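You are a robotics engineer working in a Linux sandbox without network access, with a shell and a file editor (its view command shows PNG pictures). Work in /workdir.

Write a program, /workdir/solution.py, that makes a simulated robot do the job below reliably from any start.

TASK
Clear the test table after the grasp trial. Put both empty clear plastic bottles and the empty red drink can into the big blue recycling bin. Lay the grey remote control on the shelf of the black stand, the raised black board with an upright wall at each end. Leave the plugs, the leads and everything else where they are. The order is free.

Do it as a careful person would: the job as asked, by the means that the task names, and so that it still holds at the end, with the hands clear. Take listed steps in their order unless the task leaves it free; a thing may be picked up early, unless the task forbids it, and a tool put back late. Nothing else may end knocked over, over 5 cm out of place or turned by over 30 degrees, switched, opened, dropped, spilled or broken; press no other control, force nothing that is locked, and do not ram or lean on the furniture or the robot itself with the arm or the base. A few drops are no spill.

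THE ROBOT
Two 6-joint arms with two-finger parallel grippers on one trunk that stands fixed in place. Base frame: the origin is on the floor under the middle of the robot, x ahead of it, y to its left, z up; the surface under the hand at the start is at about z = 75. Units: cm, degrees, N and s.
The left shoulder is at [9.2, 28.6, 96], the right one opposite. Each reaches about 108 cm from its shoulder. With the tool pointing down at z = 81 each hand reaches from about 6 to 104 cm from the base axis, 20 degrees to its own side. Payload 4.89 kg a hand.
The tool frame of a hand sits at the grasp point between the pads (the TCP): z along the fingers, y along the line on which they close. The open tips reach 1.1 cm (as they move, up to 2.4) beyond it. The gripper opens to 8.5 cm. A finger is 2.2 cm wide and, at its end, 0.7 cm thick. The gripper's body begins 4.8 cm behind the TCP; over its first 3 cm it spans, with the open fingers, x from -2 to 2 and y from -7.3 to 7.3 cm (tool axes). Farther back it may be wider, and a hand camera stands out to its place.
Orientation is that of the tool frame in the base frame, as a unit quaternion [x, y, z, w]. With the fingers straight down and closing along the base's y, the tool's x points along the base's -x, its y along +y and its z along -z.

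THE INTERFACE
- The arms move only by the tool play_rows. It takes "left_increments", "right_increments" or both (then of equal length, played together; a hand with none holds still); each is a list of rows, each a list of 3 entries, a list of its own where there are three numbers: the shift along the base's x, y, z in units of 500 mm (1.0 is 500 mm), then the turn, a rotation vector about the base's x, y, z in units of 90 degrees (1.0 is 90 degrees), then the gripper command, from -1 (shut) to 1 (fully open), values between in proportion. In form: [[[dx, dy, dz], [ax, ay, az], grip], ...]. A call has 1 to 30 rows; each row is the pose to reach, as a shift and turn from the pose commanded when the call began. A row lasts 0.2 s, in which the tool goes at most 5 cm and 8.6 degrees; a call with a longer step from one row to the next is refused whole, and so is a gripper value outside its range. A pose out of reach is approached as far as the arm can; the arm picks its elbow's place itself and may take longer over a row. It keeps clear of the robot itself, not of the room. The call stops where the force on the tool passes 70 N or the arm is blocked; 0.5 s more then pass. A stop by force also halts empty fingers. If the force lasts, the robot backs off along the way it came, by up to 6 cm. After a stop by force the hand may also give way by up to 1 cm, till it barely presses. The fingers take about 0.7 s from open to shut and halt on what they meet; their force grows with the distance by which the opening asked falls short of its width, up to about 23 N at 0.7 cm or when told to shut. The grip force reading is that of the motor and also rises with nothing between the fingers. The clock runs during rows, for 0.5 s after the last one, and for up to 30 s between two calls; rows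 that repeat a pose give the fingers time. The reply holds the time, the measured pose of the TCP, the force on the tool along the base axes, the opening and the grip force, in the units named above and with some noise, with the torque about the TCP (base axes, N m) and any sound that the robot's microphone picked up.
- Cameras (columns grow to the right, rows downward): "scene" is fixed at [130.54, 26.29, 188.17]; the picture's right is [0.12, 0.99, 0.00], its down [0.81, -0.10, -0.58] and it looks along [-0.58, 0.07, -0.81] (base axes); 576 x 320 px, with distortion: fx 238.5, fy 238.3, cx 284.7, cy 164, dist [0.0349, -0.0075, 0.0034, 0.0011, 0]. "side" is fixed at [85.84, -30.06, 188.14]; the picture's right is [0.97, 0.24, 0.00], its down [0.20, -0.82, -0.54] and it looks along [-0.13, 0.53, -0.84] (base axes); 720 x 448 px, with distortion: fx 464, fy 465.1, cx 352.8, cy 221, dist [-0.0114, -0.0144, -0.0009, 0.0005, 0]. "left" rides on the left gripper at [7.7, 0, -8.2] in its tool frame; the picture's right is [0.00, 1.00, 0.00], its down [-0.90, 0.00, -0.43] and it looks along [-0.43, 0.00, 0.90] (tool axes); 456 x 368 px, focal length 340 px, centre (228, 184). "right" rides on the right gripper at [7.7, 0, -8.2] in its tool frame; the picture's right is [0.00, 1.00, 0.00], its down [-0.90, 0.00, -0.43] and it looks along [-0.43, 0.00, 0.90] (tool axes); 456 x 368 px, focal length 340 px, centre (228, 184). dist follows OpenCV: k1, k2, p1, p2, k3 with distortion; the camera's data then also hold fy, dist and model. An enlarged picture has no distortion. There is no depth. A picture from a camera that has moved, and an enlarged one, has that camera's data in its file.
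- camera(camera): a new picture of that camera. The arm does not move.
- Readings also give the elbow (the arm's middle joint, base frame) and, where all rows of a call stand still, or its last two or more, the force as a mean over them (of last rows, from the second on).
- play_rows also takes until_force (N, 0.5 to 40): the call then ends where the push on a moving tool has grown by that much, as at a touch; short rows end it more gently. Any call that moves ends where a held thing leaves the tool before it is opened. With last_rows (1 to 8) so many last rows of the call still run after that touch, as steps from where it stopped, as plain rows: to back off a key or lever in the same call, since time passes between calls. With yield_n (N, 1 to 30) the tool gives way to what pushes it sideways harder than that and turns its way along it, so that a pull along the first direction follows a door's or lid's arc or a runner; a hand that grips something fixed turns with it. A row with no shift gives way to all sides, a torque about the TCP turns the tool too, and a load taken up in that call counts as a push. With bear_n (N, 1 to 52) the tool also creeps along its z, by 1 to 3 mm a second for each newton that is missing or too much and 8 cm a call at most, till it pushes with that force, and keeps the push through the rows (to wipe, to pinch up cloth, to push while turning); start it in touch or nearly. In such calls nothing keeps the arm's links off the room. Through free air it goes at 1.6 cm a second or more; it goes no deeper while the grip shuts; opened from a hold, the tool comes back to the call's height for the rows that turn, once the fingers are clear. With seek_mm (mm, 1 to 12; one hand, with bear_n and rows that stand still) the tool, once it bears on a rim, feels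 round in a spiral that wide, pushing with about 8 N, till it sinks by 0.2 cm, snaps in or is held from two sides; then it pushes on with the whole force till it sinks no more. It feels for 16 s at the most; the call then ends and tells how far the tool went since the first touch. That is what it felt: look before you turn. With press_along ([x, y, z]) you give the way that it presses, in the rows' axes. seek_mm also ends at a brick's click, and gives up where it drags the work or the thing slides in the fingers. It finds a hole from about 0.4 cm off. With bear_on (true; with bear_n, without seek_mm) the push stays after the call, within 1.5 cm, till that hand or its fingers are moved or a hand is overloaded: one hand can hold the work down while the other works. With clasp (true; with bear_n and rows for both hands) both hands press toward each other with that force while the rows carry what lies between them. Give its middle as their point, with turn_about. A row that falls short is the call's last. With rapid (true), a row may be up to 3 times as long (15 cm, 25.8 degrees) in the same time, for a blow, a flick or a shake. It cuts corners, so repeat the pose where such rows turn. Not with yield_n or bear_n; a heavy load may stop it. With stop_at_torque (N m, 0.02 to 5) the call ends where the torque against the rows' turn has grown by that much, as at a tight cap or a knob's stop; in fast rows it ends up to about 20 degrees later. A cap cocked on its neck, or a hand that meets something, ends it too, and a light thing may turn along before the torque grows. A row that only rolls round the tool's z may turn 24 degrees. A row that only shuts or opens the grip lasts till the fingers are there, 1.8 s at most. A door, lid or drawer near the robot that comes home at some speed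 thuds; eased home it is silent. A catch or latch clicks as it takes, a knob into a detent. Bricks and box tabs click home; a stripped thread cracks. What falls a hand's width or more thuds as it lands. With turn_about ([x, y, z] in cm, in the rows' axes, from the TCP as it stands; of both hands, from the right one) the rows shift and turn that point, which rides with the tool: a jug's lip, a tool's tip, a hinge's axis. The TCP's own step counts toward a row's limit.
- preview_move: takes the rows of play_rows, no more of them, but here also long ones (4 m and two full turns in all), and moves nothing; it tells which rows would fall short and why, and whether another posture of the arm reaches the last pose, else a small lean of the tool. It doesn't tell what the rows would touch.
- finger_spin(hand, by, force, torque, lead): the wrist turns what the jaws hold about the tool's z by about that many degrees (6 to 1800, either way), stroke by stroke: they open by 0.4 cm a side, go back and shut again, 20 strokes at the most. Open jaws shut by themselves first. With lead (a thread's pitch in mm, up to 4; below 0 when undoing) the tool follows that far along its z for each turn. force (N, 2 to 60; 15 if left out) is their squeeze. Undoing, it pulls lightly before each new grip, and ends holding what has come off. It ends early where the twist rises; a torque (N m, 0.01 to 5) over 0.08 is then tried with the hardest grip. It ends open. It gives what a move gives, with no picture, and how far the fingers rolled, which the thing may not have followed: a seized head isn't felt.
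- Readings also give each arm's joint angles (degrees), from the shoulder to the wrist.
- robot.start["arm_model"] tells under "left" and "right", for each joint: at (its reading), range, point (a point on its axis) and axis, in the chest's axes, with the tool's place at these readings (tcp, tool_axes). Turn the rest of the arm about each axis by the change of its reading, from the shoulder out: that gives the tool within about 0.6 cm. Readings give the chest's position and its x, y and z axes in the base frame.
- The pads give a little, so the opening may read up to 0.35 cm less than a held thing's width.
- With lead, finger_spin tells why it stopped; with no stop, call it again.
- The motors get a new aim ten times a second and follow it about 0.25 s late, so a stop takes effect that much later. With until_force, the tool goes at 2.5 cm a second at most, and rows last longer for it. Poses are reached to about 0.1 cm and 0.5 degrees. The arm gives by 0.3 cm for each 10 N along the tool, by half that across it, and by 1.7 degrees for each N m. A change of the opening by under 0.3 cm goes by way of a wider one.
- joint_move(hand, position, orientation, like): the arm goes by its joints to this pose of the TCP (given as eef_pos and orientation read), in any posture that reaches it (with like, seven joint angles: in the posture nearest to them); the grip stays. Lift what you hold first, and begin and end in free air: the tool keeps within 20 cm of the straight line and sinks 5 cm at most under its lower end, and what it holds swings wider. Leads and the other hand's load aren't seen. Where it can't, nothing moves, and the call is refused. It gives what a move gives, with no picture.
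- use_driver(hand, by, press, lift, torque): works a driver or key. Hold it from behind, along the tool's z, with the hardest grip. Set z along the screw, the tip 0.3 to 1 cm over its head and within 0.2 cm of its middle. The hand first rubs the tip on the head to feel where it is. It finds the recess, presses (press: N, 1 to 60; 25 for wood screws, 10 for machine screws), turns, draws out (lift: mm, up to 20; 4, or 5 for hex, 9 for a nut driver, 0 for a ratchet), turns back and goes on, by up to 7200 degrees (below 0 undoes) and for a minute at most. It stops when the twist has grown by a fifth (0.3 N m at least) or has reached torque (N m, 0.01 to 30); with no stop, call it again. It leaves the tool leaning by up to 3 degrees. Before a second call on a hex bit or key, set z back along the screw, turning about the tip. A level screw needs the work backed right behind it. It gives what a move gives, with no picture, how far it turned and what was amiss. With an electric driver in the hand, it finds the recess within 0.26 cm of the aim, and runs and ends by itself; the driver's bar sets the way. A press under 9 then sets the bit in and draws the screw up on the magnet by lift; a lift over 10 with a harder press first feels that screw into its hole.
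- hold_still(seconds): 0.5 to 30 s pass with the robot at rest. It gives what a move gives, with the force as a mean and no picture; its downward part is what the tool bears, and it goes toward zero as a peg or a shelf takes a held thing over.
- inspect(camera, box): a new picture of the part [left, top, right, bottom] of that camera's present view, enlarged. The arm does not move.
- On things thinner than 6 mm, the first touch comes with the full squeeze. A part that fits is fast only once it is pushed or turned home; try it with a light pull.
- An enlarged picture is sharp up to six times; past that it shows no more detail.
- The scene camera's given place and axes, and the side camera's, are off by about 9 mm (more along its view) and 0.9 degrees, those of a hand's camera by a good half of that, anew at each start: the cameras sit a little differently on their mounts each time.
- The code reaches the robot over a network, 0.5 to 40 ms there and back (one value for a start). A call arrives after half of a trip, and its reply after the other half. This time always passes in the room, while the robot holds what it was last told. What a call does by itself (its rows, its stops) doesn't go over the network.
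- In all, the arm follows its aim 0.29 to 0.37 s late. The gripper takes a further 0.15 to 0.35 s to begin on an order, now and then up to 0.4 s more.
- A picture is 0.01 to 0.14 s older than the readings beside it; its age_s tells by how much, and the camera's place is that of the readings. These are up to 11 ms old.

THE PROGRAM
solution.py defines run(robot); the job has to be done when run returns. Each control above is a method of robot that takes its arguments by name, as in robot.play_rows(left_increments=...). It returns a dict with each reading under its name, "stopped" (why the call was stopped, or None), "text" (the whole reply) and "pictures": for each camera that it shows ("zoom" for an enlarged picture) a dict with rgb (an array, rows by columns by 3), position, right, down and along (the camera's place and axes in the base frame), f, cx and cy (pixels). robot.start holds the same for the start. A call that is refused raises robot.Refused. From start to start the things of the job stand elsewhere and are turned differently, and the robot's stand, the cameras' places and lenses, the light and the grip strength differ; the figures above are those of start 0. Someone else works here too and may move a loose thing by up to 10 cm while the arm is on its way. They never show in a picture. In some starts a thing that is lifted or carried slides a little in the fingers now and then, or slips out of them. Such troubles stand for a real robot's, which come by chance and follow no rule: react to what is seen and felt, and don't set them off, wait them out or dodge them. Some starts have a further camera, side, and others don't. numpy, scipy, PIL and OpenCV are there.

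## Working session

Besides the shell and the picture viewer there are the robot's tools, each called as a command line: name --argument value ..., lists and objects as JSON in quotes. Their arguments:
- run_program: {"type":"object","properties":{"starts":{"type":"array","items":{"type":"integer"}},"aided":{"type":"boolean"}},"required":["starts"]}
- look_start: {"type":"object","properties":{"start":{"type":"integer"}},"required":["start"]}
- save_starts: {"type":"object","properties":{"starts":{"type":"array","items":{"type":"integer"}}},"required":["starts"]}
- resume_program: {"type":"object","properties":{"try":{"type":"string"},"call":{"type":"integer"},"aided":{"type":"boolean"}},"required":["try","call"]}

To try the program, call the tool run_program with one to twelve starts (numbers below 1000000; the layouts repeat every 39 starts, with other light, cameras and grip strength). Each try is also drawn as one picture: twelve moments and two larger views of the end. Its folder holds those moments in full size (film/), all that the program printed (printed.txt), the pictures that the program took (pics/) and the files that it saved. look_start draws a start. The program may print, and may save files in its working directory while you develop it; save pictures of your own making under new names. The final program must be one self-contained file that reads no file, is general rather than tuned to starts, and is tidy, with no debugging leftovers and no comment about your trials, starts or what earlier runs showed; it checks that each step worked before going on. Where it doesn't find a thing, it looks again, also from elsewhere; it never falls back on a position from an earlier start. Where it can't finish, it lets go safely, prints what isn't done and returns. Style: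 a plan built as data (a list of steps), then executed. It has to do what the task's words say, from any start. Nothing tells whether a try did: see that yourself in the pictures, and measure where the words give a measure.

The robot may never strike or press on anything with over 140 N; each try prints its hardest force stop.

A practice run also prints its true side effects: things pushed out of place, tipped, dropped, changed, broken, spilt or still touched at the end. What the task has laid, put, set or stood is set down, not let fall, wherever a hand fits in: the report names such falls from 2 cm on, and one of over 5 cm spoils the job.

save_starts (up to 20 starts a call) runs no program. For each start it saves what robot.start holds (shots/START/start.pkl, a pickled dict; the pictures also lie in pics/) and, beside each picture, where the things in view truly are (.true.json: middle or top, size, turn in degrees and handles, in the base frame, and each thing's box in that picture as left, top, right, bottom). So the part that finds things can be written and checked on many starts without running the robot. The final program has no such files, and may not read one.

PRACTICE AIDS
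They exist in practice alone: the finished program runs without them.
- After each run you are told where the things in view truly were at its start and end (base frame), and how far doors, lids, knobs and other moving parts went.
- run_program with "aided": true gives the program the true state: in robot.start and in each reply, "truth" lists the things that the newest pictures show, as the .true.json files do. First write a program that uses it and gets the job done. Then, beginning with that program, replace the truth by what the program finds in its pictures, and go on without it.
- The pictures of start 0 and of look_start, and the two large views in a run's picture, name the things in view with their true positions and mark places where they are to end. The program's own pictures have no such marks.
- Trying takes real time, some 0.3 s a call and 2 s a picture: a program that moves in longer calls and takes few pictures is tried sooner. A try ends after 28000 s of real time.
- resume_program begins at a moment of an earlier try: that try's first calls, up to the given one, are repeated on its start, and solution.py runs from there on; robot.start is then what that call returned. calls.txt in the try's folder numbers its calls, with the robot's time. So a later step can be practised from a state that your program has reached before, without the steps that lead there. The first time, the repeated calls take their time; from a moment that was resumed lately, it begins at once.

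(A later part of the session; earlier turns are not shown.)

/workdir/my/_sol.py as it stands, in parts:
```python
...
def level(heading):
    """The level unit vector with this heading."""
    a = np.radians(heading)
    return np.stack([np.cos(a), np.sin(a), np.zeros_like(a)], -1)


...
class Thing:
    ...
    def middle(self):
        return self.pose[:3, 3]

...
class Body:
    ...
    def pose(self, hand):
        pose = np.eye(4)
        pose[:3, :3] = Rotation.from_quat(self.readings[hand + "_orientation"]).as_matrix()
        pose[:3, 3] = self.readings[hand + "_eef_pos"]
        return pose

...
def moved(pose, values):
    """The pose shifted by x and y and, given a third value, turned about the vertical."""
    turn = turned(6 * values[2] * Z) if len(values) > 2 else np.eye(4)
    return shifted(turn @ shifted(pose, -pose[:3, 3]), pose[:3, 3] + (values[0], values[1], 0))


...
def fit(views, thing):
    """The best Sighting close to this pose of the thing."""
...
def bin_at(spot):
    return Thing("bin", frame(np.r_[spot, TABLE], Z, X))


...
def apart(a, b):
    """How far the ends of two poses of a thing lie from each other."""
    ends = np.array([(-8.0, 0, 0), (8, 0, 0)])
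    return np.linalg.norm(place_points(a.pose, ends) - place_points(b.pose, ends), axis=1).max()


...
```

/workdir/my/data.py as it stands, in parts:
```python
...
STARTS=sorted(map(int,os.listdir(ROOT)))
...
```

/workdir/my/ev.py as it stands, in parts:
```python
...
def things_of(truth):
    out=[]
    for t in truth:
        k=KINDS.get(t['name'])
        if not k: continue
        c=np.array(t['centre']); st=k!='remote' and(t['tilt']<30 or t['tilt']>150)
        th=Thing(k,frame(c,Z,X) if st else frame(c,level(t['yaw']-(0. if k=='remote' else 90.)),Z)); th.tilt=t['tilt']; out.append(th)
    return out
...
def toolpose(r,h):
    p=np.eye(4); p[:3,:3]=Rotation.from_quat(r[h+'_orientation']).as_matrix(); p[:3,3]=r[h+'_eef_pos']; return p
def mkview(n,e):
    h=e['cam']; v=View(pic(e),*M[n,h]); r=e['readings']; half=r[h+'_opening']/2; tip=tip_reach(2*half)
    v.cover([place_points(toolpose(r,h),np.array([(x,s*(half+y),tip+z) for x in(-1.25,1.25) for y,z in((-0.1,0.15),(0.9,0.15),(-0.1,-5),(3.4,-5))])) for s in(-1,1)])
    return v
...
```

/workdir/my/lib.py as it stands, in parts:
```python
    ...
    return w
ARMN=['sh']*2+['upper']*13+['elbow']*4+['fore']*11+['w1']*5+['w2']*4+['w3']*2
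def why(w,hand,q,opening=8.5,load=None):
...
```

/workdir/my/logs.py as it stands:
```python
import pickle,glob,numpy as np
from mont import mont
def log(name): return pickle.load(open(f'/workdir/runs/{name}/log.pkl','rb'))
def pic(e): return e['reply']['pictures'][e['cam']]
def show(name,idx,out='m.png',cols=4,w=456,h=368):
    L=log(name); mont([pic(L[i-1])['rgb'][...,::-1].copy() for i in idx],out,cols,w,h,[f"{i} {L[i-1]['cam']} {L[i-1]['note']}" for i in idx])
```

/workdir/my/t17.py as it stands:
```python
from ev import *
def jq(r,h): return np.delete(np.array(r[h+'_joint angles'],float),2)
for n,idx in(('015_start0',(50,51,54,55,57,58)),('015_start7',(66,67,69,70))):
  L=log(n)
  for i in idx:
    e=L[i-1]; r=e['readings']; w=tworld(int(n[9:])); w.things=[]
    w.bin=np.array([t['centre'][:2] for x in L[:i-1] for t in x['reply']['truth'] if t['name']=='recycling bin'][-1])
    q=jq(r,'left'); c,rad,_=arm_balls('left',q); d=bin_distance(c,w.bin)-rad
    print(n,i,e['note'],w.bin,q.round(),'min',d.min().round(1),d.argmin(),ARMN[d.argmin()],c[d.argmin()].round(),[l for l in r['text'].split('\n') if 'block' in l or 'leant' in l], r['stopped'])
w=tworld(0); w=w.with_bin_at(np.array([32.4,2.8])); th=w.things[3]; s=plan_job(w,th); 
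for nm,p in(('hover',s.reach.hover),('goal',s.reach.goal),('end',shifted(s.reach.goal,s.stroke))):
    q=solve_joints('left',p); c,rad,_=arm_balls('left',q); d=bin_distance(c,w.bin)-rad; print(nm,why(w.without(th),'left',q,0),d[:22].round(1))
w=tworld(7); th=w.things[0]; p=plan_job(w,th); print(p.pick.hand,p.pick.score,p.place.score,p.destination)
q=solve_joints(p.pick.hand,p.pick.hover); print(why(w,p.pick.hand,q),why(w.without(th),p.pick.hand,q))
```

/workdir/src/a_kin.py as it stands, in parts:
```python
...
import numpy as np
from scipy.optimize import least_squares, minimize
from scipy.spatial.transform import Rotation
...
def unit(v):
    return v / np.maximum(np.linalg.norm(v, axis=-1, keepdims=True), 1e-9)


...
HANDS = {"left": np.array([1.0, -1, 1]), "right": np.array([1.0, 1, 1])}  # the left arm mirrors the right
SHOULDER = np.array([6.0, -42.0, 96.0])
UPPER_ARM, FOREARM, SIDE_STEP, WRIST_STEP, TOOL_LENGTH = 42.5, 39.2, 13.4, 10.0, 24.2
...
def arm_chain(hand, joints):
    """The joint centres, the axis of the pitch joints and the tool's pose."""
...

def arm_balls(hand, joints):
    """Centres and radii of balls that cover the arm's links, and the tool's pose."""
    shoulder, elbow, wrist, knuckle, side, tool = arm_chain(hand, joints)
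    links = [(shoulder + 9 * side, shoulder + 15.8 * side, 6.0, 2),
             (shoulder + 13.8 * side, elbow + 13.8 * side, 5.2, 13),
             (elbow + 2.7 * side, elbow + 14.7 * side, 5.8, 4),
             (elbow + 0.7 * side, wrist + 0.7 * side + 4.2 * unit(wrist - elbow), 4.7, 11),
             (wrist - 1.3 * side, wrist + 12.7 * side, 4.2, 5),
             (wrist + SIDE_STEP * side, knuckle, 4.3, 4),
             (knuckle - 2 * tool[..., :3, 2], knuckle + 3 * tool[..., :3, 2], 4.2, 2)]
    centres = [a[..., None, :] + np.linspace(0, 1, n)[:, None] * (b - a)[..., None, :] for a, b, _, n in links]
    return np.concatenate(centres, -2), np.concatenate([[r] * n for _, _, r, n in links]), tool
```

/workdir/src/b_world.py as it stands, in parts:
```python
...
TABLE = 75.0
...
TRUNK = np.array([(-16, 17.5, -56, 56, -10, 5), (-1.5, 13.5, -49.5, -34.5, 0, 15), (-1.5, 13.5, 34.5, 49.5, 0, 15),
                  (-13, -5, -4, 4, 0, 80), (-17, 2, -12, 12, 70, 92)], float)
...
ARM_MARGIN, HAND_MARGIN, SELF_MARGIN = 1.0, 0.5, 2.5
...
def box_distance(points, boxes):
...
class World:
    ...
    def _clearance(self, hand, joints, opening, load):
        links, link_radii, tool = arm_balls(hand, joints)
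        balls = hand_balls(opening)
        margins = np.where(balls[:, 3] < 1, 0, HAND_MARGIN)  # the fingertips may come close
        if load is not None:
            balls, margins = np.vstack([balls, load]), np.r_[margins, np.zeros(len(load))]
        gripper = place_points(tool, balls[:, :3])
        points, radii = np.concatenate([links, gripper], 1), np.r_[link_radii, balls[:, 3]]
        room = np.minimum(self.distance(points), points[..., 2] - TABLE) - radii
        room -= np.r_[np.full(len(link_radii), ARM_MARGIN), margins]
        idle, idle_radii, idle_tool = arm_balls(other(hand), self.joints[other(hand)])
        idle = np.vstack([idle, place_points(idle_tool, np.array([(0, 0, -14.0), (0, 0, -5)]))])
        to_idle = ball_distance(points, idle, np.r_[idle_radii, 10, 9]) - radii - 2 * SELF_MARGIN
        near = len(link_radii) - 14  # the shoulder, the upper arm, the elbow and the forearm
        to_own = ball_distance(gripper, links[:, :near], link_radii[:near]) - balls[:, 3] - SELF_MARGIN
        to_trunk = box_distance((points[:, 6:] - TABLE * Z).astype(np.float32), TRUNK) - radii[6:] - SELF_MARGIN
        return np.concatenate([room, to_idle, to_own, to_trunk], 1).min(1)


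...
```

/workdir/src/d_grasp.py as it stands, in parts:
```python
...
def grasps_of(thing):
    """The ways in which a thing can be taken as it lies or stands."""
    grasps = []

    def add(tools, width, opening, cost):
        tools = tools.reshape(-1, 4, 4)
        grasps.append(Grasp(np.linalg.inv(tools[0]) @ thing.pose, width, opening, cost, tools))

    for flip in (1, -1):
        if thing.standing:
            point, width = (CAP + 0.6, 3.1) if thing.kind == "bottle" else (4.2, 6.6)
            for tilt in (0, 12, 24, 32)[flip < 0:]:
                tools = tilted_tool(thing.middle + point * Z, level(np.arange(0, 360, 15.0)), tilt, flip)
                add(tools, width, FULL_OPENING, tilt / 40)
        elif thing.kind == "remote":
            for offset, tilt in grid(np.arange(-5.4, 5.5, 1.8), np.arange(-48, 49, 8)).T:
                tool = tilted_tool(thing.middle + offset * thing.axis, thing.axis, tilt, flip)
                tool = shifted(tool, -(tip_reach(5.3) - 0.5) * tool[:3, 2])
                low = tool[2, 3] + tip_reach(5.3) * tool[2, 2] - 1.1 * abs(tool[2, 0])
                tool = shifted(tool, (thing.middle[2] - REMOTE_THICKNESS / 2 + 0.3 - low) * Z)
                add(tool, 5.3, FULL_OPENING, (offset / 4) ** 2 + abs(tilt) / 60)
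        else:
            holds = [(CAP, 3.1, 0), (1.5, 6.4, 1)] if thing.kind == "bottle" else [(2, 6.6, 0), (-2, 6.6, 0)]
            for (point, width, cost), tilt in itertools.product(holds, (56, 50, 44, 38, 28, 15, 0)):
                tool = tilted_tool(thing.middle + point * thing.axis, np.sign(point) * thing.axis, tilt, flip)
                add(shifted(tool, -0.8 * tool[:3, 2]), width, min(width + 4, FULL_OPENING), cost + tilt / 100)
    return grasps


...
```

View /workdir/start0/pics/000_scene.png

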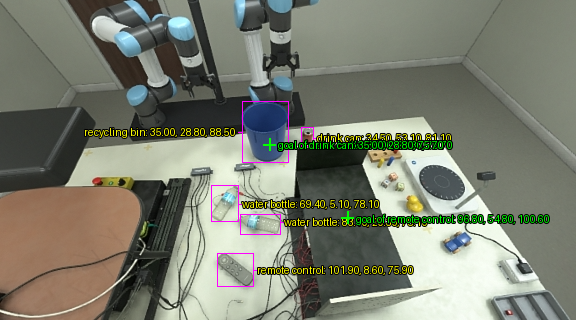

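View /workdir/start0/pics/000_side.png

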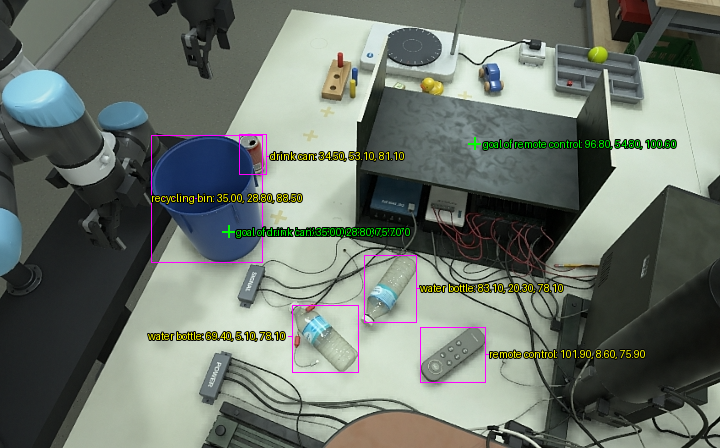

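```bash
cd /workdir/my; export OMP_NUM_THREADS=1; S=$(python -c "from data import *; print(*STARTS)"); echo $S; A=$(echo $S | cut -d' ' -f1-19); B=$(echo $S | cut -d' ' -f20-); python -c "import lib"; (python t3.py $A > /tmp/a.txt &  python t3.py $B > /tmp/b.txt; wait); cat /tmp/a.txt /tmp/b.txt
```

```text
0 1 3 4 5 6 7 8 9 10 11 12 13 14 15 16 17 18 19 20 21 22 23 24 25 26 27 28 29 30 31 32 33 34 36 37 38
0 l t24 o4 2.1 2.1 | RELAY[35.  7.] l t 0 o9 2.4 2.3 | l t12 o10 2.4 2.3 | l t56 o10 2.2 1.2 | BIN l 29>3 | swing l t40 -3.8 | l t24 o1 2.4 2.3 | back True 13
1 l t24 o4 2.4 2.1 | RELAY[ 35. -25.] r t 0 o9 2.3 2.3 | l t12 o10 2.4 2.3 | r t44 o10 1.8 2.1 | swing r t40 -3.6 | r t32 o3 2.2 1.8 11
3 l t24 o4 2.4 2.1 | RELAY[ 35. -17.] r t 0 o9 2.3 2.3 | r t12 o10 2.4 2.3 | r t44 o10 1.8 0.8 | swing r t25 -3.4 | r t24 o-1 2.3 1.4 14
4 r t24 o4 2.2 2.1 | RELAY[ 35. -25.] r t 0 o9 2.3 2.3 | l t12 o10 2.4 2.1 | r t44 o10 1.8 1.1 | swing r t25 -3.4 | r t32 o-1 2.2 1.3 11
5 l t24 o4 2.4 2.1 | RELAY[ 35. -25.] r t 0 o9 2.3 2.3 | l t12 o10 2.4 2.3 | r t44 o10 1.8 2.1 | swing r t33 -3.5 | r t24 o-1 2.3 1.4 9
6 BIN l 28>2 | l t24 o4 2.2 2.1 | RELAY[35. 23.] l t 0 o9 2.4 2.3 | r t12 o10 2.4 2.1 | l t56 o10 2.2 1.2 | swing l t25 -3.9 | l t16 o-0 2.4 2.4 | back True 12
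7 RELAY[35. 55.] l t32 o4 2.2 2.1 | l t24 o4 2.1 2.1 | RELAY[35.  7.] l t 0 o9 2.4 2.3 | l t12 o10 2.4 2.3 | l t56 o10 2.2 1.2 | BIN l 28>2 | swing l t46 -4.7 | l t24 o-1 1.6 2.3 | back True 13
8 l t24 o4 2.3 2.1 | RELAY[ 35. -25.] r t 0 o9 2.3 2.3 | l t12 o10 2.4 2.3 | r t44 o10 1.8 2.1 | swing r t25 -3.4 | r t24 o1 2.3 1.4 14
9 BIN l 28>2 | l t24 o4 2.2 2.1 | RELAY[ 35. -19.] l t 0 o9 2.4 2.3 | r t12 o10 2.4 2.1 | RELAY[53. 37.] l t 0 o9 2.2 2.3 | l t12 o10 2.4 2.3 | RELAY[53. 37.] r t32 o-6 0.6 2.2 | l t 0 o-0 2.2 2.4 | back True 19
10 r t24 o4 2.4 2.1 | RELAY[ 35. -30.] r t 0 o9 2.3 2.3 | l t12 o10 2.4 2.1 | r t44 o10 2.2 1.1 | r t24 o1 2.3 2.2 9
11 l t24 o4 2.4 2.1 | RELAY[ 35. -38.] r t 0 o9 2.3 2.3 | r t12 o10 2.4 2.1 | r t44 o10 2.2 0.8 | BIN r -16>10 | swing r t15 -3.3 | r t24 o1 2.3 2.2 | back True 21
12 l t24 o4 2.4 2.1 | RELAY[ 35. -30.] r t 0 o9 2.3 2.3 | l t12 o10 2.4 2.3 | r t44 o10 2.2 0.3 | swing r t40 -3.5 | r t24 o1 2.3 2.2 13
13 l t24 o4 2.4 2.1 | RELAY[ 35. -25.] r t 0 o9 2.3 2.3 | l t12 o10 2.4 2.3 | r t44 o10 1.8 2.1 | swing r t15 -3.3 | r t32 o3 2.2 1.8 12
14 l t24 o4 2.3 2.1 | RELAY[ 35. -25.] r t 0 o9 2.3 2.3 | l t12 o10 2.4 2.3 | r t44 o10 1.8 2.1 | swing r t25 -3.4 | r t24 o-1 2.3 1.4 13
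15 r t24 o4 2.4 2.1 | RELAY[ 35. -49.] r t 0 o2 2.3 2.3 | r t12 o10 2.3 2.3 | RELAY[53.  7.] r t 0 o9 2.2 2.3 | r t12 o10 2.4 2.3 | BIN r -25>1 | swing r t33 -3.5 | r t24 o-1 2.3 1.4 | back True 13
16 BIN l 30>4 | l t24 o4 2.4 2.1 | RELAY[35. 31.] l t 0 o9 2.4 2.3 | r t12 o10 2.4 2.3 | l t56 o10 2.2 1.2 | swing l t40 -3.7 | l t24 o1 2.3 2.3 | back True 11
17 l t24 o4 2.2 2.1 | RELAY[53. 47.] r t 0 o9 2.1 2.3 | l t12 o10 2.4 2.3 | l t56 o10 2.2 1.2 | swing l t46 -5.2 | l t24 o2 2.3 2.3 10
18 l t24 o4 2.3 2.1 | RELAY[ 35. -25.] r t 0 o9 2.3 2.3 | l t12 o10 2.4 2.3 | r t44 o10 1.8 1.2 | r t24 o-1 2.4 1.4 10
19 l t24 o4 2.2 2.1 | RELAY[ 35. -25.] r t 0 o9 2.3 2.3 | l t12 o10 2.4 2.3 | r t44 o10 1.8 2.1 | swing r t25 -3.4 | r t24 o-1 2.3 1.4 15
20 l t24 o4 2.3 2.1 | RELAY[ 35. -25.] r t 0 o9 2.3 2.3 | l t12 o10 2.4 2.3 | r t44 o10 1.8 2.1 | r t24 o-1 2.4 1.4 9
21 r t24 o4 2.4 2.1 | RELAY[ 35. -71.] r t15 o2 2.4 2.2 | r t12 o10 2.2 2.3 | RELAY[ 53. -23.] r t 0 o9 2.2 2.3 | r t12 o10 2.4 2.0 | BIN r -49>-75 | swing r t25 -3.4 | r t 8 o0 2.3 2.4 | back True 16
22 l t24 o4 2.4 2.1 | RELAY[ 35. -22.] r t 0 o9 2.3 2.3 | l t12 o10 2.4 2.3 | r t44 o10 2.2 2.1 | r t24 o-1 2.3 2.2 10
23 l t24 o4 2.4 2.1 | RELAY[ 35. -25.] r t 0 o9 2.3 2.3 | l t12 o10 2.4 2.3 | r t44 o10 1.8 1.4 | r t32 o-3 2.2 1.8 8
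24 l t24 o4 2.4 2.1 | RELAY[ 35. -17.] r t 0 o9 2.3 2.3 | l t12 o10 2.4 2.3 | r t44 o10 1.8 0.8 | swing r t33 -3.5 | r t24 o1 2.3 1.4 11
25 l t24 o4 2.4 2.1 | RELAY[ 35. -25.] r t 0 o9 2.3 2.3 | l t12 o10 2.4 2.3 | r t44 o10 1.8 0.8 | swing r t25 -3.4 | r t24 o1 2.3 1.4 13
26 l t24 o4 2.4 2.1 | RELAY[ 35. -25.] r t 0 o9 2.3 2.3 | l t12 o10 2.4 2.3 | RELAY[53.  7.] r t 0 o9 2.2 2.3 | r t12 o10 2.4 2.1 | swing r t15 -3.3 | r t32 o1 2.2 1.3 12
27 r t24 o4 2.4 2.1 | RELAY[ 35. -81.] r t15 o2 1.9 2.2 | r t12 o10 2.4 2.3 | RELAY[ 53. -33.] r t 0 o9 2.2 2.3 | r t12 o10 2.4 2.3 | swing r t33 -3.8 | r t24 o1 2.3 2.3 7
28 l t24 o4 2.4 2.1 | RELAY[ 35. -25.] r t 0 o9 2.3 2.3 | l t12 o10 2.4 2.3 | r t44 o10 1.8 2.1 | swing r t15 -3.3 | r t24 o-1 2.3 1.4 12
29 l t24 o4 2.4 2.1 | RELAY[ 35. -25.] r t 0 o9 2.3 2.3 | l t12 o10 2.4 2.3 | r t44 o10 1.8 1.8 | swing r t40 -3.6 | r t24 o1 2.3 1.4 12
30 r t24 o4 2.4 2.1 | RELAY[ 35. -81.] r t15 o2 2.1 2.2 | r t12 o10 2.4 2.3 | RELAY[ 53. -33.] r t 0 o9 2.2 2.3 | r t12 o10 2.4 2.3 | BIN r -58>-84 | r t24 o2 2.3 2.3 | back True 10
31 l t24 o4 2.4 2.1 | RELAY[ 35. -33.] r t 0 o9 2.3 2.3 | l t12 o10 2.4 2.4 | r t44 o10 1.8 2.1 | swing r t15 -3.3 | r t24 o-1 2.3 1.4 15
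32 l t24 o4 2.4 2.1 | RELAY[ 35. -17.] r t 0 o9 2.3 2.3 | r t12 o10 2.4 2.1 | r t44 o10 1.8 2.1 | r t24 o-1 2.3 1.4 10
33 RELAY[53. 37.] r t24 o4 2.4 2.4 | l t24 o4 2.1 2.0 | RELAY[53. 37.] l t15 o9 2.4 2.2 | l t12 o10 2.4 2.4 | l t44 o10 2.1 1.0 | swing l t46 -4.4 | l t16 o4 1.5 2.4 10
34 l t24 o4 2.4 2.1 | RELAY[ 35. -30.] r t 0 o9 2.3 2.3 | l t12 o10 2.4 2.3 | r t44 o10 2.2 2.0 | swing r t25 -3.4 | r t24 o1 2.3 2.2 10
36 l t24 o4 2.1 2.1 | RELAY[35. 23.] l t 0 o9 2.4 2.3 | l t12 o10 2.4 2.3 | l t56 o10 2.2 1.2 | swing l t40 -3.8 | l t24 o1 2.4 2.3 9
37 l t24 o4 2.4 2.1 | RELAY[ 35. -33.] r t 0 o9 2.3 2.3 | r t12 o10 2.4 2.1 | r t44 o10 1.8 2.1 | swing r t25 -3.4 | swing r t15 -3.3 | r t24 o1 2.4 1.4 16
38 r t24 o4 2.4 2.1 | RELAY[ 35. -33.] r t 0 o9 2.3 2.3 | r t12 o10 2.4 2.3 | RELAY[53.  7.] r t 0 o9 2.2 2.3 | r t12 o10 2.4 2.3 | swing r t25 -3.4 | r t32 o-3 2.2 1.8 12
```

```bash
cd /workdir/my; export OMP_NUM_THREADS=1; python t17.py; cat ../runs/015_start0/printed.txt | tail -32 | cut -c1-220
```

```text
015_start0 50 hover [32.4  2.8] [ 12.  71.  38. 147.  76. -17.] min 3.5 11 upper [ 33.  22. 106.] [] None
015_start0 51 trouble [32.4  2.8] [ 12.  71.  37. 146.  76. -17.] min 3.5 11 upper [ 32.  22. 107.] [] None
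015_start0 54 hover [31.7  1. ] [ 12.  71.  37. 146.  76. -17.] min 5.0 11 upper [ 33.  22. 106.] [] None
015_start0 55  [31.7  1. ] [  8.  63.  56. 156.  74. -20.] min 8.8 10 upper [ 29.  25. 109.] [] None
015_start0 57 hover [31.2 -0.2] [ 10.  66.  38. 128.  94.   9.] min 8.3 10 upper [ 29.  24. 108.] [] None
015_start0 58 lifted [31.2 -0.2] [ 10.  66.  37. 126.  94.   9.] min 8.2 10 upper [ 29.  24. 108.] [] None
015_start7 66 hover [30.9  2.4] [  9.  78.  26. 149. 105.  15.] min 4.4 11 upper [ 35.  24. 102.] [] None
015_start7 67  [30.9  2.4] [ 12.  69.  47. 160. 107.  17.] min 4.4 11 upper [ 32.  22. 107.] [] None
015_start7 69 hover [30.5  1.8] [  8.  68.  37. 135.  77. -21.] min 6.8 10 upper [ 30.  25. 107.] [] None
015_start7 70 lifted [30.5  1.8] [  8.  68.  37. 134.  77. -21.] min 6.8 10 upper [ 30.  25. 107.] [] None
hover c=2.4 q=[ 12.  71.  37. 146.  76. 163.] 2.3 trunk-upper; 2.4 bin-upper [23.9 20.4 22.1 19.2 16.3 13.5 10.9  8.4  6.4  4.8  3.7  3.4  3.7  4.6
  5.9 14.5 10.9  7.6  4.7 17.4 17.9 19. ]
goal c=0.6 q=[ 13.  80.  30. 148.  76. 163.] 0.6 table-hand[-0.7 -0.4  2. ]; 0.6 bin-upper [23.9 20.5 22.2 19.1 16.2 13.3 10.6  8.1  5.9  4.   2.6  1.7  1.6  2.1
  3.2 13.1  9.2  5.5  1.8 16.1 17.2 18.9]
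end c=0.3 q=[  7.  67.  57. 161.  73. 159.] 0.3 furn2-w1; 0.6 table-hand[-0.7 -0.4  2. ] [23.3 19.2 21.1 18.4 15.8 13.4 11.1  9.1  7.7  6.7  6.3  6.6  7.4  8.6
 10.2 18.5 15.  11.9  9.  21.3 21.3 21.9]
left 2.2043949033251704 2.085259643140063 functools.partial(<function reach_onto_table at 0x7fa1ee9ef100>, spot=array([34.8, 54.8]))
c=1.1 q=[-101.  -28.  148.  123.   58.  -85.] 1.1 bin-upper; 2.3 trunk-upper c=1.1 q=[-101.  -28.  148.  123.   58.  -85.] 1.1 bin-upper; 2.3 trunk-upper
   in hand [-0.1 -0.   0.1] tilt 0 held [-2.   0.   9.5] 10.4
   touch 0.11 stopped in row 14 (left hand): the force on the tool changed by as muc [0.4, 0.0, 0.8]
      pic 33 left down bottle[30.7,31.2,85.6]-61/1
      pic 34 left left bottle[30.6,31.1,85.5]-61/0
bottle Transfer  [83.1 20.3 78.1] 211.0
      pic 38 left lifted bottle[81.9,16.7,86.0]-21/90
      pic 39 left carried bottle[39.2,31.3,115.2]75/0
   in hand [0.2 0.1 0.3] tilt 0 held [ 5.1 -0.   8.3] 13.1
   touch 0.31 stopped in row 12 (left hand): the force on the tool changed by as muc [-0.2, -0.8, 0.3]
      pic 41 left down bottle[39.3,31.3,85.6]75/0
      pic 42 left left bottle[39.3,31.4,85.5]75/0
remote NoneType  [101.9   8.6  75.9] 270.7
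      pic 47 scene  bottle[28.1,5.4,85.5]-63/0 bin[32.4,2.8,88.5]-4/0 bottle[36.8,5.5,85.5]73/0 can[32.2,-2.1,81.5]-148/0
remote Swing  [101.9   8.6  75.9] 317.5
remote: the hand met something on its way in 332.8
      pic 51 scene trouble bottle[27.5,3.8,85.5]-65/0 bin[31.7,1.0,88.5]-6/0 bottle[36.2,3.6,85.6]72/0 can[31.3,-3.9,81.5]-150/0
      pic 52 scene  bottle[36.2,3.5,85.6]72/0
BIN MOVED [31.95  2.77] [31.7  1. ]
      pic 53 left  bottle[36.2,3.5,85.5]72/0
remote Swing  [101.9   8.6  75.9] 343.2
   swing None [0.8, -0.3, -0.6] expect [99.9 12.4] -174.0
      pic 55 scene  bottle[27.1,2.6,85.5]-66/0 bin[31.2,-0.2,88.5]-8/0 bottle[35.8,2.2,85.5]70/0 can[30.7,-5.1,81.5]-151/0 control[100.7,13.4,75.9]-180/0
BIN MOVED [31.7  1. ] [31.2 -0.2]
remote Transfer  [100.7  13.4  75.9] 375.2
      pic 58 left lifted control[98.8,13.6,84.7]180/0
      pic 59 left carried control[91.3,53.7,108.9]-120/1
   in hand [ 0.1 -0.  -0. ] tilt 1 held [0.1 0.  1.8] 13.4
   touch 0.09 stopped in row 16 (left hand): the force on the tool changed by as muc [-1.3, -0.5, 0.1]
      pic 61 left down control[91.8,54.7,101.6]-120/1
      pic 62 left left control[91.7,54.7,101.5]-120/0
      pic 65 scene  bottle[31.8,31.9,85.5]-71/0 bin[35.6,28.6,88.5]-11/0 bottle[40.4,30.9,85.5]66/0 can[35.0,23.9,81.5]-156/0
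['hardest press of base, trunk or arm so far: 80 N', 'stops so far: 1']
```

```bash
cd /workdir; cat runs/015_start9/printed.txt | cut -c1-200 | head -120; ls runs/015_start9; grep -l "slipped" runs/015*/printed.txt
```

```text
      pic 1 scene start bottle[69.4,-4.9,78.1]-121/90 bin[32.4,28.3,88.5]164/0 bottle[83.1,10.3,78.1]-21/90 can[25.4,60.0,81.1]-109/0 control[95.4,-8.0,75.9]5/0
can NoneType  [25.4 60.  81.1] 88.0
      pic 15 scene  bin[31.0,2.2,88.5]169/0
BIN MOVED [32.01  2.28] [31.   2.2]
can Transfer  [25.4 60.  81.1] 139.2
      pic 19 left lifted can[26.4,58.4,89.9]-108/1
can: stopped in row 24 (left hand): the held thing left the tool; the commanded pose is now the measured one 165.4
      pic 20 scene trouble can[23.6,34.4,78.2]115/90
can Transfer relay [23.6 34.4 78.2] 173.8
      pic 25 left lifted can[25.8,35.4,86.7]115/90
      pic 26 left carried can[34.8,34.0,89.0]-14/180
   in hand [-0.1 -0.   0.1] tilt 180 held [1.8 0.  1.7] 7.4
   touch 0.5 stopped in row 10 (left hand): the force on the tool changed by as muc [-0.2, 0.1, -0.4]
      pic 28 left down can[34.8,28.7,81.2]-15/177
      pic 29 left left can[34.8,28.4,81.1]-15/180
can Transfer  [34.8 28.4 81.1] 214.4
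      pic 33 left lifted can[33.0,27.4,89.8]-15/180
can: stopped in row 10 (left hand): the held thing left the tool; the commanded pose is now the measured one 236.1
      pic 34 scene trouble can[44.7,30.8,78.2]-61/90
      pic 35 left  can[44.8,30.7,78.2]-61/90
can Transfer relay [44.8 30.7 78.2] 244.9
      pic 39 left lifted can[43.8,30.2,87.1]-61/90
      pic 40 left carried can[39.7,31.6,87.4]-105/3
   in hand [-0.2  0.   0.1] tilt 3 held [-1.9 -0.   1.3] 8.1
   touch 0.26 stopped in row 12 (left hand): the force on the tool changed by as muc [-0.3, 0.7, 0.9]
      pic 42 left down can[34.8,28.8,81.2]-105/1
      pic 43 left left can[34.6,28.7,81.1]-105/0
can Transfer  [34.6 28.7 81.1] 286.9
can: the thing slipped out of the fingers 304.3
      pic 47 scene trouble can[34.6,28.5,81.1]-105/0
can Transfer  [34.6 28.5 81.1] 316.4
      pic 52 left lifted can[33.0,27.5,89.8]-105/0
can: stopped in row 11 (left hand): the held thing left the tool; the commanded pose is now the measured one 337.0
      pic 53 scene trouble can[24.1,24.8,78.2]-89/90
can Transfer relay [24.1 24.8 78.2] 346.3
      pic 58 left lifted can[26.2,24.7,86.9]-89/92
      pic 59 left carried can[34.8,33.8,88.6]-165/172
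   in hand [-0.  -0.   0.4] tilt 172 held [1.8 0.  1.7] 9.5
   touch 0.46 stopped in row 10 (left hand): the force on the tool changed by as muc [0.0, 0.0, 0.2]
      pic 61 left down can[34.8,28.4,81.4]-165/172
      pic 62 left left can[34.8,27.5,81.1]-165/180
bottle Transfer relay [69.4 -4.9 78.1] 394.1
      pic 66 left lifted bottle[69.4,-5.1,87.1]-122/91
      pic 67 left carried bottle[40.5,-17.1,90.0]-55/1
   in hand [-0.1  0.  -0. ] tilt 1 held [-9.1  0.   0.8] 8.9
   touch 0.16 stopped in row 13 (left hand): the force on the tool changed by as muc [-0.2, -0.1, 0.8]
      pic 69 left down bottle[34.9,-19.2,85.2]-55/1
      pic 70 left left bottle[35.0,-19.1,85.1]-55/0
bottle Transfer  [ 35.  -19.1  85.1] 436.3
      pic 74 right lifted bottle[35.8,-18.9,94.0]-55/0
      pic 75 right carried bottle[27.6,-1.6,115.6]-30/0
   in hand [ 0.1 -0.1  0. ] tilt 0 held [-2.   0.   9.5] 10.6
   touch 0.03 stopped in row 13 (right hand): the force on the tool changed by as mu [0.6, 0.6, 0.4]
      pic 77 right down bottle[27.5,-1.4,85.6]-31/1
      pic 78 right left bottle[27.5,-1.5,85.5]-31/0
bottle Transfer relay [83.1 10.3 78.1] 493.6
      pic 82 left lifted bottle[83.3,10.2,87.3]-21/90
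      pic 83 left carried bottle[54.9,42.6,90.2]-65/1
   in hand [ 0.1 -0.1 -0.2] tilt 1 held [-9.1  0.   0.8] 10.1
   touch -0.05 stopped in row 14 (left hand): the force on the tool changed by as muc [-0.3, 0.1, 1.4]
      pic 85 left down bottle[53.1,37.0,85.2]-65/1
      pic 86 left left bottle[53.1,36.9,85.1]-65/0
bottle Transfer  [53.1 36.9 85.1] 553.0
      pic 90 left lifted bottle[53.9,37.4,94.3]-65/2
      pic 91 left carried bottle[29.5,7.4,115.1]-149/3
   in hand [ 0.3 -0.   0.5] tilt 3 held [-2.   0.   9.5] 7.3
   touch 0.54 stopped in row 10 (left hand): the force on the tool changed by as muc [0.2, 1.0, 0.9]
      pic 93 left down bottle[29.6,7.4,85.7]-149/3
      pic 94 left left bottle[29.3,7.9,85.5]-149/0
remote Transfer relay [95.4 -8.  75.9] 602.8
remote: the thing slipped out of the fingers 635.2
      pic 98 scene trouble control[92.3,-9.4,75.9]10/0
remote NoneType  [92.3 -9.4 75.9] 648.3
remote: the remote is out of reach 648.3
remote NoneType  [92.3 -9.4 75.9] 648.3
remote: the remote is out of reach 648.3
remote NoneType  [92.3 -9.4 75.9] 648.3
remote: the remote is out of reach 648.3
remote NoneType  [92.3 -9.4 75.9] 648.3
remote: the remote is out of reach 648.3
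remote NoneType  [92.3 -9.4 75.9] 648.3
remote: the remote is out of reach 648.3
remote NoneType  [92.3 -9.4 75.9] 648.3
remote: the remote is out of reach 648.3
remote NoneType  [92.3 -9.4 75.9] 648.3
remote: the remote is out of reach 648.3
[]
Traceback (most recent call last):
  File "solution.py", line 1129, in run
    if np.linalg.norm(k.world.bin-k.bin_home)>2: k.move_bin(*plan_bin_return(k.at_rest(),k.bin_home))
                                                 ~~~~~~~~~~^^^^^^^^^^^^^^^^^^^^^^^^^^^^^^^^^^^^^^^^^^
TypeError: <run_path>.Worker.move_bin() argument after * must be an iterable, not NoneType
calls.txt
film
film.png
log.pkl
pics
printed.txt
solution.py
runs/015_start9/printed.txt
```

```bash
cd /workdir; python - <<'E'
import re
p='src/a_kin.py'; s=open(p).read()
s=s.replace("from scipy.optimize import least_squares, minimize","from scipy.optimize import minimize")
a=s.index("def arm_balls"); 
s=s[:a]+'''def arm_balls(hand, joints):
    """Centres and radii of balls that cover the arm's links, from the shoulder on, and the tool's pose."""
    shoulder, elbow, wrist, knuckle, side, tool = arm_chain(hand, joints)
    link = unit(knuckle - wrist - SIDE_STEP * side)
    links = [(shoulder + 12.5 * side, shoulder + 17.5 * side, 6.0, 2),
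             (shoulder + 12.5 * side, elbow + 12.5 * side, 5.8, 10),
             (shoulder + 17.5 * side, elbow + 18.5 * side, 6.0, 10),
             (elbow + 2.0 * side, elbow + 7.5 * side, 5.8, 2),
             (elbow + 0.7 * side, wrist + 0.7 * side + 4.2 * unit(wrist - elbow), 4.7, 11),
             (wrist - 2.0 * side, wrist + 10.5 * side, 4.2, 5),
             (wrist + SIDE_STEP * side - 2 * link, knuckle, 4.3, 4),
             (knuckle - 2.5 * tool[..., :3, 2], knuckle + 3 * tool[..., :3, 2], 4.2, 2)]
    centres = [a[..., None, :] + np.linspace(0, 1, n)[:, None] * (b - a)[..., None, :] for a, b, _, n in links]
    return np.concatenate(centres, -2), np.concatenate([[r] * n for _, _, r, n in links]), tool
'''
open(p,'w').write(s)
p='src/b_world.py'; s=open(p).read()
s=s.replace('''        to_trunk = box_distance((points[:, 6:] - TABLE * Z).astype(np.float32), TRUNK) - radii[6:] - SELF_MARGIN
''','''        outer = np.linalg.norm(points - SHOULDER * HANDS[hand], axis=-1) > 24
        to_trunk = np.where(outer, box_distance((points - TABLE * Z).astype(np.float32), TRUNK) - radii - SELF_MARGIN, 99)
''')
open(p,'w').write(s)
p='src/d_grasp.py'; s=open(p).read()
s=s.replace("else (4.2, 6.6)","else (3.0, 6.6)")
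open(p,'w').write(s)
p='my/lib.py'; s=open(p).read()
s=s.replace("ARMN=['sh']*2+['upper']*13+['elbow']*4+","ARMN=['sh']*2+['upper']*10+['upout']*10+['elbow']*2+")
open(p,'w').write(s)
E
cat > my/dry.sh <<'E'
#!/bin/bash
cd /workdir/my; export OMP_NUM_THREADS=1; S=${@:-$(python -c "from data import *; print(*STARTS)")}; python -c "import lib" || exit
A=$(echo $S | tr ' ' '\n' | awk 'NR%2'); B=$(echo $S | tr ' ' '\n' | awk '!(NR%2)'); (python t3.py $A > /tmp/a.txt & sleep 2; python t3.py $B > /tmp/b.txt; wait); sort -n /tmp/a.txt /tmp/b.txt
E
chmod +x my/dry.sh; my/dry.sh 0 1 6 7 9 11 15 16 17 21 27 30 33 36
```

```text
0 l t24 o3 2.1 1.8 | RELAY[35.  7.] l t 0 o9 2.4 2.3 | l t12 o10 2.4 2.3 | RELAY[53. 47.] l t15 o9 2.2 1.9 | l t12 o10 2.4 2.3 | BIN l 29>55 | swing l t33 -3.9 | l t24 o1 2.4 2.3 | back True 17
1 l t24 o3 2.4 1.8 | RELAY[ 35. -25.] r t 0 o9 2.3 2.3 | l t12 o10 2.4 2.3 | r t44 o10 1.8 2.1 | swing r t40 -3.6 | r t32 o3 2.1 1.7 17
6 BIN l 28>2 | l t24 o3 2.2 1.8 | RELAY[35. 23.] l t 0 o9 2.4 2.3 | r t12 o10 2.4 2.1 | l t44 o10 2.2 1.8 | BIN l 2>-24 | l t40 o-3 1.5 2.1 | back True 16
7 BIN l 28>2 | l t24 o3 2.4 1.8 | RELAY[35. 23.] l t 0 o9 2.4 2.3 | r t12 o10 2.4 2.1 | l t44 o10 2.2 1.8 | BIN l 2>-24 | swing l t46 -4.7 | l t24 o-1 1.6 2.3 | back True 16
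9 BIN l 28>2 | l t24 o3 2.2 1.8 | RELAY[ 35. -19.] l t 0 o9 2.4 2.3 | r t12 o10 2.4 2.1 | RELAY[53. 37.] l t 0 o9 2.2 2.3 | l t12 o10 2.4 2.2 | RELAY[53. 37.] r t32 o-6 0.2 2.2 | l t 0 o-0 2.2 2.4 | back True 21
11 l t24 o3 2.4 2.1 | RELAY[ 35. -38.] r t 0 o9 2.3 2.3 | r t12 o10 2.4 2.1 | BIN r -16>10 | r t44 o10 2.2 2.0 | swing r t15 -3.3 | r t24 o1 2.3 2.2 | back True 16
15 l t24 o3 2.4 2.1 | RELAY[ 35. -49.] r t 0 o2 2.3 1.3 | r t12 o10 2.2 2.1 | RELAY[53.  7.] r t 0 o9 1.1 2.3 | r t12 o10 2.4 2.1 | BIN r -25>1 | swing r t33 -3.5 | r t24 o-1 2.3 1.5 | back True 14
16 BIN l 30>4 | l t24 o3 2.3 1.7 | RELAY[35. 31.] l t 0 o9 2.4 2.3 | r t12 o10 2.4 2.3 | RELAY[35. 31.] l t 0 o9 2.2 2.3 | r t12 o10 2.4 2.2 | BIN l 4>-22 | swing l t40 -3.7 | l t24 o1 2.3 2.3 | back True 20
17 l t24 o3 2.1 1.6 | RELAY[53. 47.] l t28 o9 2.4 2.2 | l t12 o10 2.4 2.3 | l t56 o10 2.2 1.2 | swing l t46 -5.2 | l t24 o2 2.3 2.3 14
21 r t24 o3 2.4 1.9 | RELAY[ 35. -71.] r t15 o2 2.4 2.2 | r t12 o10 2.2 2.3 | RELAY[ 53. -23.] r t 0 o2 2.2 2.3 | r t12 o10 2.4 1.9 | BIN r -49>-75 | swing r t25 -3.4 | r t 8 o0 2.3 2.4 | back True 17
27 r t24 o3 2.4 1.6 | RELAY[ 35. -81.] r t15 o2 1.9 2.2 | r t12 o10 2.4 2.3 | RELAY[ 53. -33.] r t 0 o9 2.2 2.3 | r t12 o10 2.4 2.3 | swing r t40 -4.7 | r t32 o3 2.3 2.3 10
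30 r t24 o3 2.4 1.8 | RELAY[ 35. -81.] r t15 o2 2.1 2.2 | r t12 o10 2.4 2.3 | RELAY[ 53. -33.] r t 0 o9 2.2 2.3 | r t12 o10 2.4 2.3 | BIN r -58>-84 | r t24 o2 2.3 2.3 | back True 13
33 RELAY[53. 37.] r t24 o3 2.4 2.4 | l t24 o3 2.1 1.4 | RELAY[53. 37.] l t15 o9 2.4 2.2 | l t12 o10 2.4 2.3 | l t56 o10 1.7 1.2 | swing l t46 -4.4 | l t16 o4 1.5 2.4 16
36 l t24 o3 2.1 1.7 | RELAY[35. 23.] l t 0 o9 2.4 2.3 | l t12 o10 2.4 2.3 | l t56 o10 2.2 1.2 | swing l t33 -3.9 | l t24 o1 2.4 2.3 13
```

```bash
cd /workdir/my; export OMP_NUM_THREADS=1; cat > t19.py <<'E'
from ev import *
rng=np.random.default_rng(0); R={}
for name in sorted(glob.glob('../runs/015*')):
    n=name.split('/')[-1]; L=log(n)
    for i,e in enumerate(L):
        if e['note']!='hover': continue
        v=mkview(n,e); tp=toolpose(e['readings'],e['cam']); T=things_of(e['reply']['truth'])
        t=min(T,key=lambda t:np.linalg.norm(t.middle-tp[:3,3]-8*tp[:3,2]))
        k=t.kind+'LS'[int(t.standing)]
        s=fit([v],Thing(t.kind,moved(t.pose,np.r_[rng.normal(0,.3,2),0 if t.standing else rng.normal(0,.2)])))
        F=[]
        for _ in range(4):
            th=Thing(t.kind,moved(t.pose,np.r_[rng.uniform(2,9)*level(rng.uniform(0,360))[:2],0 if t.standing else rng.normal(0,2)])); f=fit([v],th)
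            if apart(f.thing,th)<1.2: F.append(f.quality)
        R.setdefault(k,[]).append((apart(s.thing,t),s.quality,s.seen,max(F,default=0),n,i+1))
for k,r in R.items():
    A=np.array([x[:4] for x in r]); print(k,len(r),'apart',np.percentile(A[:,0],[50,90,100]).round(2),'q',np.percentile(A[:,1],[0,10,50]).round(2),'seen',np.percentile(A[:,2],[0,50]).round(2),'false',A[:,3].max().round(2),[x[4:] for x in sorted(r,key=lambda x:-x[0])[:2]])
for name in sorted(glob.glob('../runs/015*')):
    n=name.split('/')[-1]; L=log(n); out=[]
    for i,e in enumerate(L):
        b=[t['centre'] for t in e['reply']['truth'] if t['name']=='recycling bin']
        if e['note'] not in('carried','rim','bin') or not b or np.linalg.norm(toolpose(e['readings'],e['cam'])[:2,3]-b[0][:2])>(14 if e['note']!='bin' else 40): continue
        v=mkview(n,e); s=fit([v],bin_at(np.array(b[0][:2])+rng.normal(0,.5,2)))
        out.append(f"{i+1}{e['note'][0]} {np.linalg.norm(s.thing.middle[:2]-b[0][:2]):.1f} q{s.quality:.2f} s{s.seen:.2f}")
    print(n,' | '.join(out))
E
python t19.py; python - <<'E'
from ev import *
L=log('015_start0'); print([(i+1,e['note']) for i,e in enumerate(L) if e['note'] in('carried','rim','bin','hover')])
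show('015_start0',[i+1 for i,e in enumerate(L) if e['note'] in('carried','rim','bin','hover')][:15],cols=5,w=342,h=276)
E
```

```text
canS 11 apart [0.13 0.25 0.4 ] q [0.16 0.43 0.66] seen [0.88 0.98] false 0.14 [('015_start9', 32), ('015_start9', 46)]
bottleL 16 apart [0.73 1.61 1.79] q [0.08 0.09 0.45] seen [0.85 0.89] false 0.08 [('015_start7', 53), ('015_start1', 37)]
bottleS 12 apart [0.21 0.24 0.26] q [0. 0. 0.] seen [1. 1.] false 0.0 [('015_start7', 45), ('015_start1', 29)]
remoteL 18 apart [0.25 0.72 1.34] q [0.25 0.32 0.66] seen [0.25 0.69] false 0.24 [('015_start33', 56), ('015_start33', 53)]
canL 3 apart [1.02 1.1  1.12] q [0.68 0.69 0.7 ] seen [1. 1.] false 0.0 [('015_start9', 57), ('015_start9', 24)]
015_start0 15c 0.4 q0.11 s0.25 | 31c 0.2 q0.70 s0.76 | 39c 0.1 q0.03 s0.10 | 45r 0.2 q0.17 s0.28 | 63r 0.3 q0.20 s0.27 | 67b 0.2 q0.70 s0.92
015_start1 15c 0.6 q0.13 s0.27 | 31c 0.2 q0.47 s0.72 | 39c 0.5 q0.00 s0.07 | 55b 0.2 q0.75 s0.87
015_start15 15c 0.2 q0.10 s0.23 | 31c 0.2 q0.68 s0.78 | 47c 0.3 q0.35 s0.39 | 53r 0.2 q0.18 s0.27 | 67r 0.2 q0.16 s0.27 | 71b 0.2 q0.58 s0.95
015_start21 15c 0.3 q0.08 s0.20 | 31c 0.1 q0.65 s0.74 | 47c 0.2 q0.38 s0.73 | 53r 0.2 q0.20 s0.26 | 67r 0.1 q0.22 s0.25 | 71b 0.1 q0.72 s0.96
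015_start33 23c 0.2 q0.10 s0.22 | 39c 0.2 q0.70 s0.73 | 47c 0.7 q0.00 s0.09 | 63b 0.1 q0.75 s0.90
015_start4 15c 0.4 q0.10 s0.26 | 31c 0.3 q0.50 s0.75 | 47c 0.2 q0.65 s0.75 | 72b 0.2 q0.56 s0.90
015_start7 47c 0.4 q0.72 s0.74 | 55c 0.4 q0.00 s0.08 | 61r 0.2 q0.17 s0.27 | 75r 0.2 q0.27 s0.27 | 79b 0.3 q0.60 s0.94
015_start9 13r 0.3 q0.19 s0.28 | 75c 0.3 q0.60 s0.75 | 91c 0.2 q0.39 s0.73
[(13, 'hover'), (15, 'carried'), (21, 'hover'), (23, 'carried'), (29, 'hover'), (31, 'carried'), (37, 'hover'), (39, 'carried'), (45, 'rim'), (50, 'hover'), (54, 'hover'), (57, 'hover'), (59, 'carried'), (63, 'rim'), (67, 'bin')]
```

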